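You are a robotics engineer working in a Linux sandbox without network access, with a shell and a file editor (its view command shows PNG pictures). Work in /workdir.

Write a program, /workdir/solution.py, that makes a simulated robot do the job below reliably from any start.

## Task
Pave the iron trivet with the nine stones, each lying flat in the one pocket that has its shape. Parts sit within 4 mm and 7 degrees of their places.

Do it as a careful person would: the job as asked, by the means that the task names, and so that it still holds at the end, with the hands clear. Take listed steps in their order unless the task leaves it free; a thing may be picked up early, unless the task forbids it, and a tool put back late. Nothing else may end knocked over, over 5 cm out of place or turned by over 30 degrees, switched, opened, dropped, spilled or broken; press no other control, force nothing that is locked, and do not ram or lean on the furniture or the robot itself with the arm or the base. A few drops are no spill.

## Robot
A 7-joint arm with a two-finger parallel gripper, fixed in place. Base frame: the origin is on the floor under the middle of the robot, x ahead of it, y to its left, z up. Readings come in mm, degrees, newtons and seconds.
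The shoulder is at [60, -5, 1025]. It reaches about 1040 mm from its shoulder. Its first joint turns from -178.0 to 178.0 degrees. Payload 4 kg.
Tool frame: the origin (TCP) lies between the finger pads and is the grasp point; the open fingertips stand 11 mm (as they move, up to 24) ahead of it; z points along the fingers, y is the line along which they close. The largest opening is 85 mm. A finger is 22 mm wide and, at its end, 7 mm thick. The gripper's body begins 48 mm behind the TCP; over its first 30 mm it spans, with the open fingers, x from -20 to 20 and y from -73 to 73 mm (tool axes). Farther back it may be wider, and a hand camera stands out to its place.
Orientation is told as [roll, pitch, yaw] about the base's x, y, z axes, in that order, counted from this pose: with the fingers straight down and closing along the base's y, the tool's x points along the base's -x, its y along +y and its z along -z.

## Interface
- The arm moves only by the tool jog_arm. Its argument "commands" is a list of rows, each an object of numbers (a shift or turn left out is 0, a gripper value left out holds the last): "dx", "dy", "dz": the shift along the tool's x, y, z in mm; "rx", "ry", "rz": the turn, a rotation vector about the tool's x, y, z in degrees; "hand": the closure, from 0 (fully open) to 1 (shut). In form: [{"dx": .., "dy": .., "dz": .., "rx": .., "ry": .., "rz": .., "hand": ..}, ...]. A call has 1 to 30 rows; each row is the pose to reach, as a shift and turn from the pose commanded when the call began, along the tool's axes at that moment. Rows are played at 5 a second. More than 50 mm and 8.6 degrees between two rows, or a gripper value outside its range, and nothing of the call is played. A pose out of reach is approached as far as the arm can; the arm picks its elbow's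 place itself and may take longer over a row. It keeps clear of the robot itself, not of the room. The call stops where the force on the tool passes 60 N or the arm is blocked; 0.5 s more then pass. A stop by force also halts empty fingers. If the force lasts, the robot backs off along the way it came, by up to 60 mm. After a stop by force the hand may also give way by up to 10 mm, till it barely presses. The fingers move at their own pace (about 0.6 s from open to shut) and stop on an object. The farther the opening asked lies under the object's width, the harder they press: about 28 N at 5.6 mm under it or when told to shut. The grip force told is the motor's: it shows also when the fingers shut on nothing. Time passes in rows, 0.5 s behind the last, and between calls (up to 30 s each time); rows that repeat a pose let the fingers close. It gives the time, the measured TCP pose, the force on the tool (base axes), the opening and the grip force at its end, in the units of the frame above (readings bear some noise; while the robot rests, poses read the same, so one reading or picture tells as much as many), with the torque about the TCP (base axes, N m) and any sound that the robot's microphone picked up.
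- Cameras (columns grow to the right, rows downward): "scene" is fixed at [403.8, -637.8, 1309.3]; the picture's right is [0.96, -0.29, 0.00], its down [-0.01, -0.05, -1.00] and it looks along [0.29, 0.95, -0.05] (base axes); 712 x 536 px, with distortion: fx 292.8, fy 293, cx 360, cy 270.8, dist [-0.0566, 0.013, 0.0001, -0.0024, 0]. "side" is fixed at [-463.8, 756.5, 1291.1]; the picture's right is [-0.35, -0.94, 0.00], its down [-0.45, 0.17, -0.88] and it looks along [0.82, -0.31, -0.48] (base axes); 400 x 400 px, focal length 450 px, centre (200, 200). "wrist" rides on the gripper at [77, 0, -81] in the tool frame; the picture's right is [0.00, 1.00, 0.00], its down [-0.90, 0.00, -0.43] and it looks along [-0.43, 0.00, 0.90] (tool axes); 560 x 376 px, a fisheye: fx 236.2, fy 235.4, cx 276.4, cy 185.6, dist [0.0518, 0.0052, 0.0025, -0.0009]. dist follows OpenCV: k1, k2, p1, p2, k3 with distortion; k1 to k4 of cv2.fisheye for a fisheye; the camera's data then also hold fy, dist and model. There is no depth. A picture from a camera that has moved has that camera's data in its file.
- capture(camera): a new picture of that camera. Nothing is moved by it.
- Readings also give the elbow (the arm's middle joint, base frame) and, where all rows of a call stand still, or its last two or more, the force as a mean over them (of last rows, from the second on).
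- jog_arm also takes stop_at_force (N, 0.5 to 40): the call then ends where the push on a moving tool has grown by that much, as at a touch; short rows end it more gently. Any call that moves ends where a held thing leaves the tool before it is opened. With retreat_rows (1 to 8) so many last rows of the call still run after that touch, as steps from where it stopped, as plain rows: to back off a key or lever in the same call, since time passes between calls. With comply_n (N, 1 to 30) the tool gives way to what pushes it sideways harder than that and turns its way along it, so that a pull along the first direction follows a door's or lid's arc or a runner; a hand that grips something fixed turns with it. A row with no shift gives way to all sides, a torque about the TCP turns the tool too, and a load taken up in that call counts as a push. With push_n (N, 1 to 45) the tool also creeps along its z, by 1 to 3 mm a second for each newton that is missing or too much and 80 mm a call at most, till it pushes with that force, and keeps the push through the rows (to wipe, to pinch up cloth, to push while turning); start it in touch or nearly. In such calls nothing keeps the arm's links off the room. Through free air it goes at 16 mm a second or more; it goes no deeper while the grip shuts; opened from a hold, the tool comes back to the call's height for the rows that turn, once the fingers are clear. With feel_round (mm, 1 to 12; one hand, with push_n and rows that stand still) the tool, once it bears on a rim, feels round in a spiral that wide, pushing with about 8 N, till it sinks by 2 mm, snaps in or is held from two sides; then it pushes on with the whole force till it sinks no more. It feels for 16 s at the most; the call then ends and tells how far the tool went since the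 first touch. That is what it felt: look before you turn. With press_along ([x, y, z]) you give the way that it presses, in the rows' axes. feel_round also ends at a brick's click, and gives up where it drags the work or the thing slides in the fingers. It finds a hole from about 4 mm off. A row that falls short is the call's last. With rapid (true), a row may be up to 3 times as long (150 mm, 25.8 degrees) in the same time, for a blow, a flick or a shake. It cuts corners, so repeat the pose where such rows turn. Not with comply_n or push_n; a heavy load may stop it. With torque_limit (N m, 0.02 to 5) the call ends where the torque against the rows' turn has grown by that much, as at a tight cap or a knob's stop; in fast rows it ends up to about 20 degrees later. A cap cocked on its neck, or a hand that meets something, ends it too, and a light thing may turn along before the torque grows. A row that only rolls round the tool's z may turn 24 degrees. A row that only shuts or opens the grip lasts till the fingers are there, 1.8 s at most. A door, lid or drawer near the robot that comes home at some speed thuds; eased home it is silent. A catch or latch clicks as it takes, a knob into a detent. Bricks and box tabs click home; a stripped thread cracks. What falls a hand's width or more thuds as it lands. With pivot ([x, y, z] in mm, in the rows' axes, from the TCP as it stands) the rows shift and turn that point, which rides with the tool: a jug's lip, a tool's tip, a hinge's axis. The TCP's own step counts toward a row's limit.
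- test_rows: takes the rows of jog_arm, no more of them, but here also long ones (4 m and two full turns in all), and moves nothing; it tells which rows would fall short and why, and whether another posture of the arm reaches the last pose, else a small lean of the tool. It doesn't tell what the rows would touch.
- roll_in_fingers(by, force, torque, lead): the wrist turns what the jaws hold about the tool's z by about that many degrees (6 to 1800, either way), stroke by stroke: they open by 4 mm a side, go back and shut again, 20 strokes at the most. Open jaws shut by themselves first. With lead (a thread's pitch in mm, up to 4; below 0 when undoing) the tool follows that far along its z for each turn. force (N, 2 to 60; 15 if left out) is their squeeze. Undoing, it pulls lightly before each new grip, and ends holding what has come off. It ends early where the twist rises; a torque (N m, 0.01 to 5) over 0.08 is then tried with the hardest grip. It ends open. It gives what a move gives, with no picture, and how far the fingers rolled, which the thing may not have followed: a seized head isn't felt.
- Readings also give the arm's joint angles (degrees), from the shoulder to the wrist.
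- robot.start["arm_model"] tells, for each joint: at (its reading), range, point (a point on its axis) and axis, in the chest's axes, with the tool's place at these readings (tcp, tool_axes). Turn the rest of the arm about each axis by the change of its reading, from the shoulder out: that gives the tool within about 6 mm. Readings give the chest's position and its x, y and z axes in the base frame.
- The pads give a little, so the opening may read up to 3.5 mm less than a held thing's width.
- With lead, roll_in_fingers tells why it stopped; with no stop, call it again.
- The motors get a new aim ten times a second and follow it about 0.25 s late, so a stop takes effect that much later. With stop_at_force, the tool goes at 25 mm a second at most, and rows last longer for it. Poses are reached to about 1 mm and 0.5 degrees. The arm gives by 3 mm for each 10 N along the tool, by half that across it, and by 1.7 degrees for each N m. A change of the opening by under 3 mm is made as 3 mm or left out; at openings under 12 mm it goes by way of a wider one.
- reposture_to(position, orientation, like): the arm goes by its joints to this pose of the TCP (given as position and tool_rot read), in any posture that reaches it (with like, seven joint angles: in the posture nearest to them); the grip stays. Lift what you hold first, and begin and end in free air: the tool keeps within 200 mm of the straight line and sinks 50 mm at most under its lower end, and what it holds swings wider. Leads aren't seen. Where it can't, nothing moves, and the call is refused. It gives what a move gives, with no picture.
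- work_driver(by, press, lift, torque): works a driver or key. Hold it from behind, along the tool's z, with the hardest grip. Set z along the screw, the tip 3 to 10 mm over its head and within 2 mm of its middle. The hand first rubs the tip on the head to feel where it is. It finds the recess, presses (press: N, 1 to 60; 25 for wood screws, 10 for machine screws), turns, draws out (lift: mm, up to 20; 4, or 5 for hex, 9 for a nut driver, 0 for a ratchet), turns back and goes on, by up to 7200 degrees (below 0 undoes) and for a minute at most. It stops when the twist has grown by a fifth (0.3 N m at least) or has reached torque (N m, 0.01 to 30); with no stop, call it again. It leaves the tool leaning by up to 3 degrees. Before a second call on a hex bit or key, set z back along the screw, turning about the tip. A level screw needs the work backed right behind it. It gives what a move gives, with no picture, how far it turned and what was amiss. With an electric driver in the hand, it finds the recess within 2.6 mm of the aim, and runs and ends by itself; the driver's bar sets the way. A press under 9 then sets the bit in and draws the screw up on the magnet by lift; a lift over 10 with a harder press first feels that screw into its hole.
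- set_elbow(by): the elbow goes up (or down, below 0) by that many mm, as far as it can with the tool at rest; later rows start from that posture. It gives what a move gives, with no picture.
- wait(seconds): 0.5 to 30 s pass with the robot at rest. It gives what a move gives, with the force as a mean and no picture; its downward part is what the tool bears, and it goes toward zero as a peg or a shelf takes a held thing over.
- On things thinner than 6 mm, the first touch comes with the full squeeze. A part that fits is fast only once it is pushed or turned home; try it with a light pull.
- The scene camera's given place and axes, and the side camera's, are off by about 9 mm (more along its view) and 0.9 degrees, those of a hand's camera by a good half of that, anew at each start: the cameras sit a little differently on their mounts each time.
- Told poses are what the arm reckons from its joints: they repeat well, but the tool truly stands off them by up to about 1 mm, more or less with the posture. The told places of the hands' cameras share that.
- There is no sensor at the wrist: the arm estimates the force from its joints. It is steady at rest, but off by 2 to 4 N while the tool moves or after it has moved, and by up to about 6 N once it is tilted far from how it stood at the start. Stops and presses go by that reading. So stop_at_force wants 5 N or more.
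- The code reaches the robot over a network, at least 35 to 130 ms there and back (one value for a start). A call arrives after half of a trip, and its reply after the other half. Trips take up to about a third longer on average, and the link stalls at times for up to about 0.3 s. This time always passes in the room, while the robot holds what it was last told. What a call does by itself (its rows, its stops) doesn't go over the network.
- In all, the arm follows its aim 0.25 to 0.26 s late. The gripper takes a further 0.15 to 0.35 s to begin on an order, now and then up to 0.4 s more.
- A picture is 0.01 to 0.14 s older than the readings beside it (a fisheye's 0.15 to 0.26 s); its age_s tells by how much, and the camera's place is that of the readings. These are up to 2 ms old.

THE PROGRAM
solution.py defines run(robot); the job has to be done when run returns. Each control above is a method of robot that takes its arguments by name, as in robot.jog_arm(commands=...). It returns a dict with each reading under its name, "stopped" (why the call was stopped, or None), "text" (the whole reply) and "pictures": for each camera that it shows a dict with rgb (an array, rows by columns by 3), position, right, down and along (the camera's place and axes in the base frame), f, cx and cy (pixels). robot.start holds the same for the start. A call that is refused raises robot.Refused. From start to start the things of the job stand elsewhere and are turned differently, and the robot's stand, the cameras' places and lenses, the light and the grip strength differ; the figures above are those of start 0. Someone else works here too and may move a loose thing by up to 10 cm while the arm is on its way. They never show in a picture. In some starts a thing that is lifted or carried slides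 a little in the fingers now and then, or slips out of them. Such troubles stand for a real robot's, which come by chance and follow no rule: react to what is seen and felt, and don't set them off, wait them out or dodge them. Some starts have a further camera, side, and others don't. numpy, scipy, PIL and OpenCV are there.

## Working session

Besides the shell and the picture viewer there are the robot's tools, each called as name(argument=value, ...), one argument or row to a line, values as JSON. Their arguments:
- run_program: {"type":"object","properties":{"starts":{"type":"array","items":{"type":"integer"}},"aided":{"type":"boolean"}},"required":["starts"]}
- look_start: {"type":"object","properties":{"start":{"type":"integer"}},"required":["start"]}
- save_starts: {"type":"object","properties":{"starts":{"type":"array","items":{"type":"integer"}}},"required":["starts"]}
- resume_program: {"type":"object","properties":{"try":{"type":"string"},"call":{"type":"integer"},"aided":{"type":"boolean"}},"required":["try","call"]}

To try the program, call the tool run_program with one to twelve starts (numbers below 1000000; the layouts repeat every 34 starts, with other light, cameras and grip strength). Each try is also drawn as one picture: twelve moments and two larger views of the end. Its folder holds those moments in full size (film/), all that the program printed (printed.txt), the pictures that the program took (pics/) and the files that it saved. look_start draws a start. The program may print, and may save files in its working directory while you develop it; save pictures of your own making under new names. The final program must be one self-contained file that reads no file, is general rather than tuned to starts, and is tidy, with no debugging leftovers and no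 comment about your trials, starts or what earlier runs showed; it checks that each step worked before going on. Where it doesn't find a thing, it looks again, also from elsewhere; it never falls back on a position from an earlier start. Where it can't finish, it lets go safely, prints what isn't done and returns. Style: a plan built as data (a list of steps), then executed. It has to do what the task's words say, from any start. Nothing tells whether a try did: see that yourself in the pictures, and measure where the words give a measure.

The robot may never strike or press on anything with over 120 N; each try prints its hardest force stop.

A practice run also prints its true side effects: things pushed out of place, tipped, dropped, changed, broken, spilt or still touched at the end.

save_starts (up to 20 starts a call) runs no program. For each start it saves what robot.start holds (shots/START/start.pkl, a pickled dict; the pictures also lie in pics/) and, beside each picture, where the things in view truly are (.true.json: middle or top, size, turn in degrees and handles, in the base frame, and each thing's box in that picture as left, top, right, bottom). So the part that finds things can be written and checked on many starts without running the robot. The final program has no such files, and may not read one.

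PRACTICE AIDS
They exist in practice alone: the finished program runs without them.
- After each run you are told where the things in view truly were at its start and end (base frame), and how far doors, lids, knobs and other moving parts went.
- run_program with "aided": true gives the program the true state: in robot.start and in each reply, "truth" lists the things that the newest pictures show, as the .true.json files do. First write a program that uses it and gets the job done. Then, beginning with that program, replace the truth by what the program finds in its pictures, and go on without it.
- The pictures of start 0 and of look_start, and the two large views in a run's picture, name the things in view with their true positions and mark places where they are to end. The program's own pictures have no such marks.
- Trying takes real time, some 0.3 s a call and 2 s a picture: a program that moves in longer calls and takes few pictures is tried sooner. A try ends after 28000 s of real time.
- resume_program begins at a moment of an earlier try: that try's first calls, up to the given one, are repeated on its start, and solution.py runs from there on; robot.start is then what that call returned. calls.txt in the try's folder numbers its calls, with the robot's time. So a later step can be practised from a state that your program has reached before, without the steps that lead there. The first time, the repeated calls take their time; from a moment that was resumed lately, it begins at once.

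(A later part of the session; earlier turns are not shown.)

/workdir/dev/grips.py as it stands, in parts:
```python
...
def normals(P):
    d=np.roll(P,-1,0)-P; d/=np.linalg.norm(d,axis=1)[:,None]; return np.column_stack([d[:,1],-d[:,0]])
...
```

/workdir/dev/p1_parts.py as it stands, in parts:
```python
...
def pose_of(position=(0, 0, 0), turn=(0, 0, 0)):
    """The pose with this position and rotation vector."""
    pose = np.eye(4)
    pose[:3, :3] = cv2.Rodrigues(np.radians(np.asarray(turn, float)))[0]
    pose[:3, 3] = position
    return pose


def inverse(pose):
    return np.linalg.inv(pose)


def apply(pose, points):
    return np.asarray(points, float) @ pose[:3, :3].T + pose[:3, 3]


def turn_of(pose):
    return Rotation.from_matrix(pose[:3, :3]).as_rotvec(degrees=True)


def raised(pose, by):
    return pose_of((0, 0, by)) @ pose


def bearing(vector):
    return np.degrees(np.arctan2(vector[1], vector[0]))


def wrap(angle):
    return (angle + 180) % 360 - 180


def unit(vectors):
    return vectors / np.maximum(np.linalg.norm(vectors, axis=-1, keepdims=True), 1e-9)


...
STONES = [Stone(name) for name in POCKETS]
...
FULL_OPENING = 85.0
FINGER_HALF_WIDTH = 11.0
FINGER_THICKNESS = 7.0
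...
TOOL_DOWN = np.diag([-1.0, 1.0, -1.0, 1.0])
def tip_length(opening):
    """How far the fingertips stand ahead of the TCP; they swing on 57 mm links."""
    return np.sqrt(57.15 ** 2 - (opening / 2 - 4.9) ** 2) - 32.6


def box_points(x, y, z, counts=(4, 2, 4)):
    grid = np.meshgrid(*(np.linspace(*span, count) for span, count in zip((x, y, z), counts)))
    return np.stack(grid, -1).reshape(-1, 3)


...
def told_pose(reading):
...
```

View /tmp/v/a.jpg

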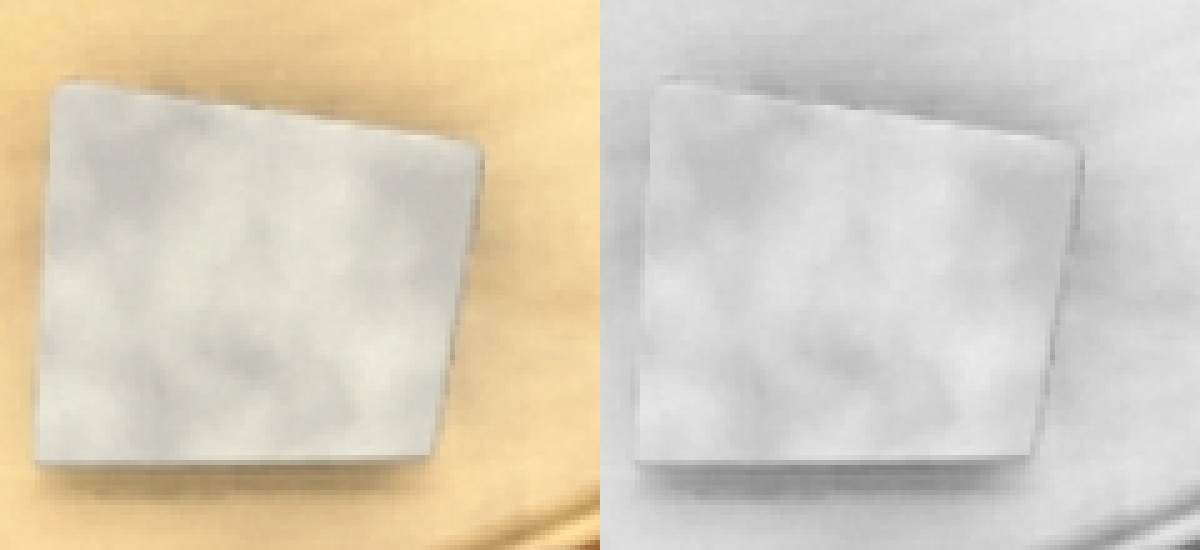

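```bash
cd /workdir/dev; cat > p3_arm.py <<'E'
# ---------------------------------------------------------------------------- the arm

SHOULDER = np.array([60.0, 0.0, 1025.0])
UPPER_ARM, FOREARM, HAND_LENGTH = 421.0, 314.5, 309.5
STRETCH_LIMIT = 726.0   # from the shoulder to the wrist
BEND_LIMIT = 16.0       # a straighter wrist may flip over
ROLL_LIMIT = 160.0


def tool_pose(position, heading, lean=0.0, side_lean=0.0):
    """Fingers down and the camera towards "heading"; "lean" swings the fingertips that way."""
    return pose_of(position, (0, 0, heading - 180)) @ TOOL_DOWN @ pose_of(turn=(side_lean, lean, 0))


def azimuth(point):
    return bearing(np.asarray(point)[:2] - SHOULDER[:2])


def distance_out(point):
    return np.linalg.norm(np.asarray(point)[:2] - SHOULDER[:2])


def toward(angle):
    return np.array([np.cos(np.radians(angle)), np.sin(np.radians(angle)), 0.0])


def posture(tool):
    """The arm's stretch, the wrist's downward bend and the last joint's angle for a tool pose, with the elbow up."""
    to_wrist = tool[:3, 3] - HAND_LENGTH * tool[:3, 2] - SHOULDER
    stretch = np.linalg.norm(to_wrist)
    at_wrist = np.arccos(np.clip((stretch ** 2 + FOREARM ** 2 - UPPER_ARM ** 2) / (2 * stretch * FOREARM), -1, 1))
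    pitch = np.arcsin(to_wrist[2] / stretch) - at_wrist
    out, up = toward(bearing(to_wrist)), np.array([0.0, 0.0, 1.0])
    forearm = np.cos(pitch) * out + np.sin(pitch) * up
    under = np.sin(pitch) * out - np.cos(pitch) * up
    bend = np.degrees(np.arctan2(tool[:3, 2] @ under, tool[:3, 2] @ forearm))
    hinge = np.cross(tool[:3, 2], forearm)
    return stretch, bend, np.degrees(np.arctan2(-hinge @ tool[:3, 0], hinge @ tool[:3, 1]))


def strain(*tools):
    """Zero where the arm takes all these poses with ease, one at its limits, and infinite beyond them."""
    worst = 0.0
    for tool in tools:
        stretch, bend, roll = posture(tool)
        worst = max(worst, 1 - (STRETCH_LIMIT - stretch) / 25, 1 - (bend - BEND_LIMIT) / 12, 1 - (112 - bend) / 8,
                    1 - (ROLL_LIMIT - abs(roll)) / 25)
    return worst if worst <= 1 else np.inf


def within_reach(tool):
    """The pose, shifted towards or away from the robot as far as the arm needs."""
    tool = tool.copy()
    for _ in range(200):
        stretch, bend, _ = posture(tool)
        if stretch <= STRETCH_LIMIT and bend >= BEND_LIMIT:
            break
        tool[:3, 3] += toward(azimuth(tool[:3, 3])) * (-2 if stretch > STRETCH_LIMIT else 2)
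    return tool


def sweep(start, goal):
    """The way between two poses, as a function of 0..1: round the robot, never rolling past the last joint's end."""
    def split(tool):
        side = azimuth(tool[:3, 3])
        heading, roll = bearing(tool[:3, 0]), posture(tool)[2]
        slant = turn_of(inverse(tool_pose((0, 0, 0), heading)) @ tool)
        return np.array([side, distance_out(tool[:3, 3]), tool[2, 3], roll + wrap(heading - side - roll), *slant])

    def at(share):
        side, out, height, twist, *slant = first + (last - first) * share
        position = (*(SHOULDER + out * toward(side))[:2], height)
        tool = tool_pose(position, side + twist) @ pose_of(turn=slant)
        return tool if share == 1 else within_reach(tool)

    first, last = split(start), split(goal)
    return at


def blend(start, goal, share):
    difference = inverse(start) @ goal
    return start @ pose_of(difference[:3, 3] * share, turn_of(difference) * share)


def gap(first, second):
    """The distance and the angle between two poses."""
    difference = inverse(first) @ second
    return np.linalg.norm(difference[:3, 3]), np.linalg.norm(turn_of(difference))


def pace(way, step, turn_step=7.5):
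    """Poses along a way, a row apart, that start and end gently."""
    shares = np.linspace(0, 1, 61)
    poses = [way(share) for share in shares]
    rows = np.cumsum([0] + [max(np.divide(gap(a, b), (step, turn_step))) + 1e-6 for a, b in zip(poses, poses[1:])])
    if rows[-1] < 1:
        return [poses[-1]]
    speeds = np.concatenate([[0.3, 0.7], np.ones(max(0, int(np.ceil(rows[-1])) - 2)), [0.7, 0.3]])
    marks = np.cumsum(speeds) / speeds.sum() * rows[-1]
    return [way(share) for share in np.interp(marks[:-1], rows, shares)] + [poses[-1]]


class Arm:
    """Moves the tool to absolute poses. The rows count from the commanded pose, which "aim" keeps track of."""

    def __init__(self, robot):
        self.robot = robot
        self.reading = robot.start
        self.aim = self.pose

    @property
    def pose(self):
        return told_pose(self.reading)

    @property
    def opening(self):
        return self.reading["opening"]

    @property
    def gripping(self):
        return self.reading["grip_force"] > 5 and self.opening > 15

    def play(self, poses, opening=None, **options):
        """Runs through the poses; tells whether the tool came to the last one without a stop."""
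        for first in range(0, len(poses), 20):
            part = poses[first:first + 20]
            rows = []
            for pose in part:
                step = inverse(self.aim) @ pose
                row = dict(zip(("dx", "dy", "dz", "rx", "ry", "rz"), map(float, (*step[:3, 3], *turn_of(step)))))
                if opening is not None:
                    row["hand"] = float(np.clip(1 - opening / FULL_OPENING, 0, 1))
                rows.append(row)
            self.reading = self.robot.jog_arm(commands=rows, **options)
            distance, angle = gap(part[-1], self.pose)
            if self.reading["stopped"] or distance > 6 or angle > 3:
                self.aim = self.pose
                return False
            self.aim = blend(part[-1], self.pose, 0.4 if distance < 2 else 0.9)
        return True

    def travel(self, goal, opening=None, step=40):
        return self.play(pace(sweep(self.aim, goal), step) + [goal] * 2, opening)

    def line(self, goal, opening=None, step=15):
        start = self.aim
        return self.play(pace(lambda share: blend(start, goal, share), step, 5) + [goal] * 2, opening)

    def feel(self, goal, step, force=7):
        """Goes straight towards the goal until the tool touches something; tells whether it came all the way."""
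        count = max(1, int(np.ceil(max(np.divide(gap(self.aim, goal), (step, 3))))))
        return self.play([blend(self.aim, goal, (i + 1) / count) for i in range(count)], stop_at_force=force)

    def set_fingers(self, opening):
        aim = self.aim
        self.play([aim] * 4, opening)
        self.aim = aim

    def in_posture(self):
        """Whether the elbow is up and the wrist unflipped, as the reach model assumes."""
        joints = self.reading["joint angles"]
        return joints[1] > -10 and abs(joints[2]) < 80 and abs(joints[4]) < 100 and joints[5] > 5

    def take_posture(self, goal):
        angles = Rotation.from_matrix((goal @ TOOL_DOWN)[:3, :3]).as_euler("xyz", degrees=True)
        self.reading = self.robot.reposture_to(
            position=goal[:3, 3].tolist(), orientation=angles.tolist(),
            like=[float(azimuth(goal[:3, 3])), 20, 0, 85, 0, 75, float(posture(goal)[2])])
        self.aim = goal if gap(goal, self.pose)[0] < 2 else self.pose


E
cat > p4_grips.py <<'E'
# ---------------------------------------------------------------------------- grips

GRIP_DEPTH = 8.5        # of the fingertips under a stone's top: they stay just over the ribs
LEANS = (0, 8, 15, 20, 25, 30, 35)
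RELEASE = 4.5           # how much wider than the stone the fingers open among its neighbours

# "hold" is the tool's pose in the stone's frame; "cost" grows as the grip gets less sure.
Grip = namedtuple("Grip", "hold width cost")


def finger_points(opening):
    """Points on the two fingers' ends, in the tool frame."""
    tip = tip_length(opening)
    finger = box_points((-FINGER_HALF_WIDTH, FINGER_HALF_WIDTH), (opening / 2, opening / 2 + FINGER_THICKNESS),
                        (tip - 12, tip), (9, 2, 4))
    return np.vstack([finger, finger * (1, -1, 1)])


def pinches(stone):
    """Ways to pinch the outline, as (closing direction, place along the pads, cost).

    The pads bear on a side and the corner opposite, or on two sides that are nearly parallel.
    """
    corners, following = stone.polygon, np.roll(stone.polygon, -1, 0)
    for i, normal in enumerate(stone.normals):
        along = np.array([-normal[1], normal[0]])
        corner = corners[np.argmin(corners @ normal)] @ along
        margin = min(corner - corners[i] @ along, following[i] @ along - corner)
        if margin > 2 and abs(corner) < 16:
            yield normal, 0.85 * corner, (corner / 14) ** 2 + max(0, 6 - margin) / 2
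        for j in range(i):
            wedge = np.degrees(np.arccos(-normal @ stone.normals[j]))
            if wedge < 20:
                closing = unit(normal - stone.normals[j])
                along = np.array([-closing[1], closing[0]])
                low = max(corners[i] @ along, following[j] @ along)
                high = min(following[i] @ along, corners[j] @ along)
                if high - low > 24:
                    place = np.clip(0, low + 12, high - 12)
                    yield closing, place, (wedge / 9) ** 2 + (place / 14) ** 2


def grips_of(stone):
    """Every pinch from both sides and with every lean; the pads stay upright on the stone's walls."""
    border = np.linspace(stone.polygon, np.roll(stone.polygon, -1, 0), 100).reshape(-1, 2)
    pad = box_points((-FINGER_HALF_WIDTH, FINGER_HALF_WIDTH), (0, 0), (-15, 0), (23, 1, 16))
    grips = []
    for closing, place, cost in pinches(stone):
        along = np.array([-closing[1], closing[0]])
        for lean in LEANS:
            for side in (1, -1):
                slant = tool_pose((0, 0, 0), bearing(side * along), lean)
                points = apply(slant, pad)
                height = -GRIP_DEPTH - points[:, 2].min()
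                touching = points[points[:, 2] + height < 0, :2] @ along
                shift = place - touching.mean()
                between = border[(border @ along > touching.min() + shift) & (border @ along < touching.max() + shift)]
                width, middle = np.ptp(between @ closing), ((between @ closing).max() + (between @ closing).min()) / 2
                tips = pose_of((*(shift * along + middle * closing), height)) @ slant
                grips.append(Grip(tips @ pose_of((0, 0, -tip_length(width))), width, cost + (lean / 28) ** 2))
    return grips


def room(points, obstacles):
    """The least distance from the points to any (prism, pose)."""
    return min((shape.distance(pose, points).min() for shape, pose in obstacles), default=np.inf)


E
cat > t4.py <<'E'
exec(open('p1_parts.py').read()+open('p2_vision.py').read()+open('p3_arm.py').read()+open('p4_grips.py').read())
import pickle,json,glob
np.set_printoptions(suppress=True,linewidth=200)
SIZES={(48,62):0,(56,53):1,(61,45):2,(65,50):3,(57,60):4,(59,53):5,(42,69):6,(67,37):7,(61,56):8}
def truth(s):
    out={}
    for f in glob.glob(f'../shots/{s}/pics/*.true.json'):
        for t in json.load(open(f))['things']:
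            if t['name']=='iron trivet': T=pose_of((*t['centre'][:2],778),(0,0,t['yaw']))
            elif t['name'].endswith('stone'):
                st=STONES[SIZES[tuple(int(x) for x in t['size'][:2])]]
                out[st]=pose_of((*t['centre'][:2],785),(0,0,t['yaw']))@pose_of((*(-(st.polygon.max(0)+st.polygon.min(0))/2),0))
    return T,out
if __name__=='__main__':
    st,log=pickle.load(open('../runs/004_start12/log.pkl','rb'))
    for _,r,L in log[:5]: print(np.round(posture(told_pose(L)),1),L['joint angles'])
    for p,r,j in (([411.0, 527.1, 906.9],[0.2, -15.2, -110.9],2.1),([178.0, 737.4, 824.6],[-2.7, 4.2, -142.0],15.5),([354.3, 678.8, 825.4],[4.6, 1.5, -40.6],21.3),([485.4, 521.0, 958.7],[-0.1, 0.0, 0.0],25.9)):
        print(np.round(posture(told_pose(dict(position=p,tool_rot=r))),1),j)
    G={s:grips_of(s) for s in STONES}
    for s in STONES:
        print(s.name)
        for i in range(0,len(G[s]),14):
            gs=G[s][i:i+14]; g=gs[0]
            print('   dir %4.0f w %.1f cost %.1f'%(bearing(g.hold[:3,1])%180,g.width,g.cost),np.round([room(apply(s.seat@g.hold,finger_points(g.width+RELEASE)),[(o,o.seat) for o in STONES if o is not s]) for g in gs[::1]],1))
    for n in range(24):
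        T,P=truth(n); row=[]
        for s in STONES:
            c=[g.cost+strain(P[s]@g.hold,raised(P[s]@g.hold,45))+strain(T@s.seat@g.hold,raised(T@s.seat@g.hold,40)) for g in G[s]]
            k=int(np.argmin(c)); row.append('%4.1f/%2d'%(c[k],LEANS[k%14//2]))
        print(n,' '.join(row))
E
python3 t4.py
```

```text
[519.4  71.1  -0.5] [32.5, 7.7, -8.8, 91.0, 1.6, 71.2, -1.7]
[451.9  40.7   0.1] [32.4, 23.9, -7.4, 105.5, 4.9, 40.9, -4.1]
[557.1  58.5 103.2] [9.7, 44.2, -32.3, 81.7, 19.6, 60.6, 83.9]
[ 558.    58.7 -103.4] [60.4, 40.6, 20.9, 82.8, -9.9, 59.3, -91.0]
[282.6 -20.2 179.9] [64.0, 30.5, 34.8, 138.7, 39.9, -26.4, -42.7]
[735.  116.6  12.4] 2.1
[728.3  84.3 -43.2] 15.5
[722.   81.1  72.8] 21.3
[715.6  94.5 129.2] 25.9
grey corner
   dir  135 w 53.5 cost 0.9 [ 0.6  0.6  0.2  0.3 -0.1 -0.4 -0.  -0.   0.5  0.5  0.8  1.7  1.5  1.8]
   dir    0 w 47.9 cost 0.8 [1.  1.  1.1 0.7 1.2 0.4 1.3 0.2 1.6 0.7 2.  1.2 2.  1.7]
   dir  113 w 51.7 cost 0.2 [4.6 4.6 4.6 4.6 4.6 4.6 4.6 4.6 4.6 4.6 4.6 4.6 4.6 4.6]
   dir    9 w 46.5 cost 4.3 [1.4 1.4 1.3 1.2 1.2 1.1 1.2 1.1 1.5 1.4 1.8 1.8 1.9 2. ]
brown shield
   dir   14 w 44.0 cost 1.1 [2.6 2.6 2.6 2.6 2.5 2.6 2.5 2.5 2.7 2.5 2.8 2.7 2.9 2.9]
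   dir   90 w 53.5 cost 0.0 [ 1.4  1.4  0.6  1.6 -0.1  1.9 -0.   2.5  0.5  3.3  2.   2.7  1.8  2.7]
beige corner
   dir    9 w 58.7 cost 0.1 [4.3 4.3 4.3 4.3 4.3 4.3 4.3 4.3 4.3 4.3 4.3 4.3 4.3 4.3]
   dir    4 w 58.6 cost 1.1 [2.7 2.7 2.6 2.6 2.6 2.6 2.6 2.6 2.7 2.6 2.9 2.8 2.9 2.9]
   dir   45 w 60.9 cost 1.3 [-0.4 -0.4 -0.9 -1.1 -1.4 -1.7 -0.3 -0.4  0.5  0.6  0.8  0.8  1.1  1.4]
   dir   90 w 45.3 cost 0.0 [4.7 4.7 4.7 4.7 4.7 4.7 4.7 4.7 4.7 4.7 4.7 4.7 4.7 4.7]
brown wedge
   dir   67 w 53.3 cost 2.6 [-0.2 -0.2  0.4 -1.   0.2 -1.6  0.7 -0.2  1.6  0.5  2.   0.6  2.1  1.6]
   dir  113 w 38.3 cost 0.2 [-0.  -0.  -0.5 -0.6 -1.1 -1.1 -0.4 -0.4  0.2  0.2  0.6  0.3  1.5  1.2]
beige centre
   dir  146 w 51.1 cost 0.0 [2.  2.  2.1 1.2 2.4 0.6 2.9 0.1 3.2 1.1 2.8 1.9 3.1 2.1]
   dir   84 w 59.0 cost 1.1 [2.9 2.9 2.9 2.8 2.8 2.6 2.1 2.5 1.8 2.4 3.  2.7 3.1 2.9]
   dir    6 w 56.0 cost 0.4 [-0.8 -0.8 -1.5 -0.4 -1.8  0.2 -0.9  0.   0.   0.7  0.7  1.1  0.7  1.6]
grey block
   dir    3 w 58.4 cost 0.5 [3.2 3.2 3.1 3.2 3.1 3.2 3.1 3.1 3.2 3.1 3.3 3.3 3.4 3.4]
   dir   96 w 50.1 cost 1.3 [2.9 2.9 2.8 2.8 2.7 2.7 2.7 2.7 2.9 2.7 2.9 3.  3.1 3.2]
beige long
   dir    0 w 42.1 cost 0.5 [ 1.1  1.1  1.1  0.5  0.8  0.   0.5 -0.3  1.   0.4  1.6  1.4  1.5  1.5]
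   dir  170 w 41.8 cost 4.5 [1.6 1.6 1.4 1.5 1.3 1.4 1.3 1.3 1.6 1.4 2.  1.8 2.1 2.1]
grey trapezium
   dir  161 w 63.2 cost 0.1 [-0.4 -0.4  0.  -1.   0.4 -1.5  0.3 -0.4  1.   0.5  1.4  0.8  1.8  1.2]
   dir   18 w 63.4 cost 0.1 [-0.1 -0.1 -0.7  0.3 -1.2  0.4 -0.1  0.6  0.8  1.3  0.8  1.7  1.5  2.1]
   dir   87 w 35.6 cost 0.4 [3.7 3.7 3.7 3.7 3.6 3.6 3.6 3.6 3.6 3.6 3.8 3.6 3.9 3.7]
brown corner
   dir  135 w 61.5 cost 2.0 [-0.3 -0.3 -1.1  0.3 -1.5  0.4 -0.3  0.6  0.7  1.5  0.8  2.   1.7  2.3]
   dir    0 w 60.9 cost 0.6 [1.  1.  0.5 0.7 0.1 0.4 0.1 0.2 0.7 0.7 1.5 1.2 1.9 1.8]
   dir    9 w 59.9 cost 4.3 [1.3 1.3 1.1 1.2 1.  1.1 1.  1.1 1.3 1.5 1.7 1.9 2.1 1.9]
   dir  101 w 52.1 cost 0.4 [4.7 4.7 4.7 4.7 4.7 4.7 4.7 4.7 4.7 4.7 4.7 4.7 4.7 4.7]
   dir   95 w 52.1 cost 1.4 [2.7 2.7 2.7 2.6 2.7 2.6 2.6 2.6 2.6 2.8 2.9 2.8 3.1 3. ]
0  0.9/ 8  0.5/ 0  0.3/ 8  0.9/20  0.8/25  0.5/ 0  0.6/ 8  0.1/ 0  0.5/ 8
1  0.8/ 0  0.0/ 0  0.0/ 0  0.3/ 8  0.5/20  0.5/ 0  0.6/ 8  0.1/ 0  0.5/ 8
2  0.8/ 0  0.0/ 0  0.0/ 0  0.2/ 0  0.0/ 0  0.5/ 0  0.5/ 0  0.1/ 0  0.4/ 0
3  0.2/ 0  0.0/ 0  0.0/ 0  0.2/ 0  0.0/ 0  0.5/ 0  0.5/ 0  0.1/ 0  0.4/ 0
4  0.6/ 0  0.4/ 8  inf/ 0  0.2/ 0  0.1/ 8  0.5/ 0  0.5/ 0  0.1/ 0  0.4/ 0
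5  0.2/ 0  0.0/ 0  0.3/15  0.2/ 0  0.3/ 8  0.5/ 0  0.5/ 0  0.1/ 0  0.4/ 0
6  0.2/ 0  0.0/ 0  0.9/ 8  0.2/ 0  0.2/ 8  0.5/ 0  0.5/ 0  0.1/ 0  0.4/ 0
7  0.2/ 0  0.0/ 0  0.0/ 0  0.3/ 8  0.5/20  0.5/ 0  0.5/ 0  0.1/ 0  0.4/ 0
8  0.2/ 0  0.0/ 0  0.1/ 8  0.2/ 0  0.3/15  0.5/ 0  0.5/ 0  0.1/ 0  0.4/ 0
9  0.5/15  0.8/ 0  0.2/ 8  3.3/20  0.9/20  0.5/ 0  inf/ 0  0.1/ 0  0.7/ 8
10  0.2/ 0  0.0/ 0  0.3/ 0  0.3/ 8  0.5/20  0.5/ 0  0.6/ 8  0.1/ 0  0.5/ 8
11  0.2/ 0  0.0/ 0  0.0/ 0  0.3/ 8  0.7/15  0.5/ 0  0.5/ 0  0.1/ 0  0.4/ 0
12  0.2/ 0  0.0/ 0  0.8/15  0.2/ 0  0.0/ 0  0.5/ 0  0.5/ 0  0.1/ 0  0.4/ 0
13  0.2/ 0  0.0/ 0  0.0/ 0  0.2/ 0  0.7/ 8  0.5/ 0  0.5/ 0  0.1/ 0  0.4/ 0
14  0.2/ 0  0.0/ 0  0.0/ 0  0.2/ 0  0.0/ 0  0.5/ 0  0.5/ 0  0.1/ 0  0.4/ 0
15  0.2/ 0  0.0/ 0  0.0/ 0  0.2/ 0  0.0/ 0  0.5/ 0  0.5/ 0  0.1/ 0  0.4/ 0
16  0.2/ 0  0.0/ 0  0.0/ 0  0.2/ 0  0.1/ 8  0.5/ 0  0.5/ 0  0.1/ 0  0.4/ 0
17  0.2/ 0  0.0/ 0  0.0/ 0  0.2/ 0  0.1/ 8  0.5/ 0  0.5/ 0  0.1/ 0  0.4/ 0
18  0.2/ 0  0.0/ 0  0.2/ 8  0.2/ 0  1.0/15  1.3/ 0  1.2/ 0  0.1/ 0  0.4/ 0
19  0.2/ 0  0.0/ 0  0.6/ 0  0.2/ 0  0.3/15  0.5/ 0  0.5/ 0  0.1/ 0  0.4/ 0
20  0.2/ 0  0.1/ 8  0.7/15  0.2/ 0  1.8/ 8  1.3/ 8  1.5/ 0  0.2/ 8  0.5/ 0
21  0.8/ 0  0.0/ 0  1.7/15  0.5/15  0.8/25  1.5/15  0.6/ 8  0.1/ 0  0.7/15
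22  0.2/ 0  0.0/ 0  0.0/ 0  0.2/ 0  0.2/ 8  0.5/ 0  0.5/ 0  0.1/ 0  0.4/ 0
23  0.2/ 0  0.0/ 0  0.7/ 8  0.2/ 0  0.1/ 8  0.5/ 0  0.5/ 0  0.1/ 0  0.4/ 0
```

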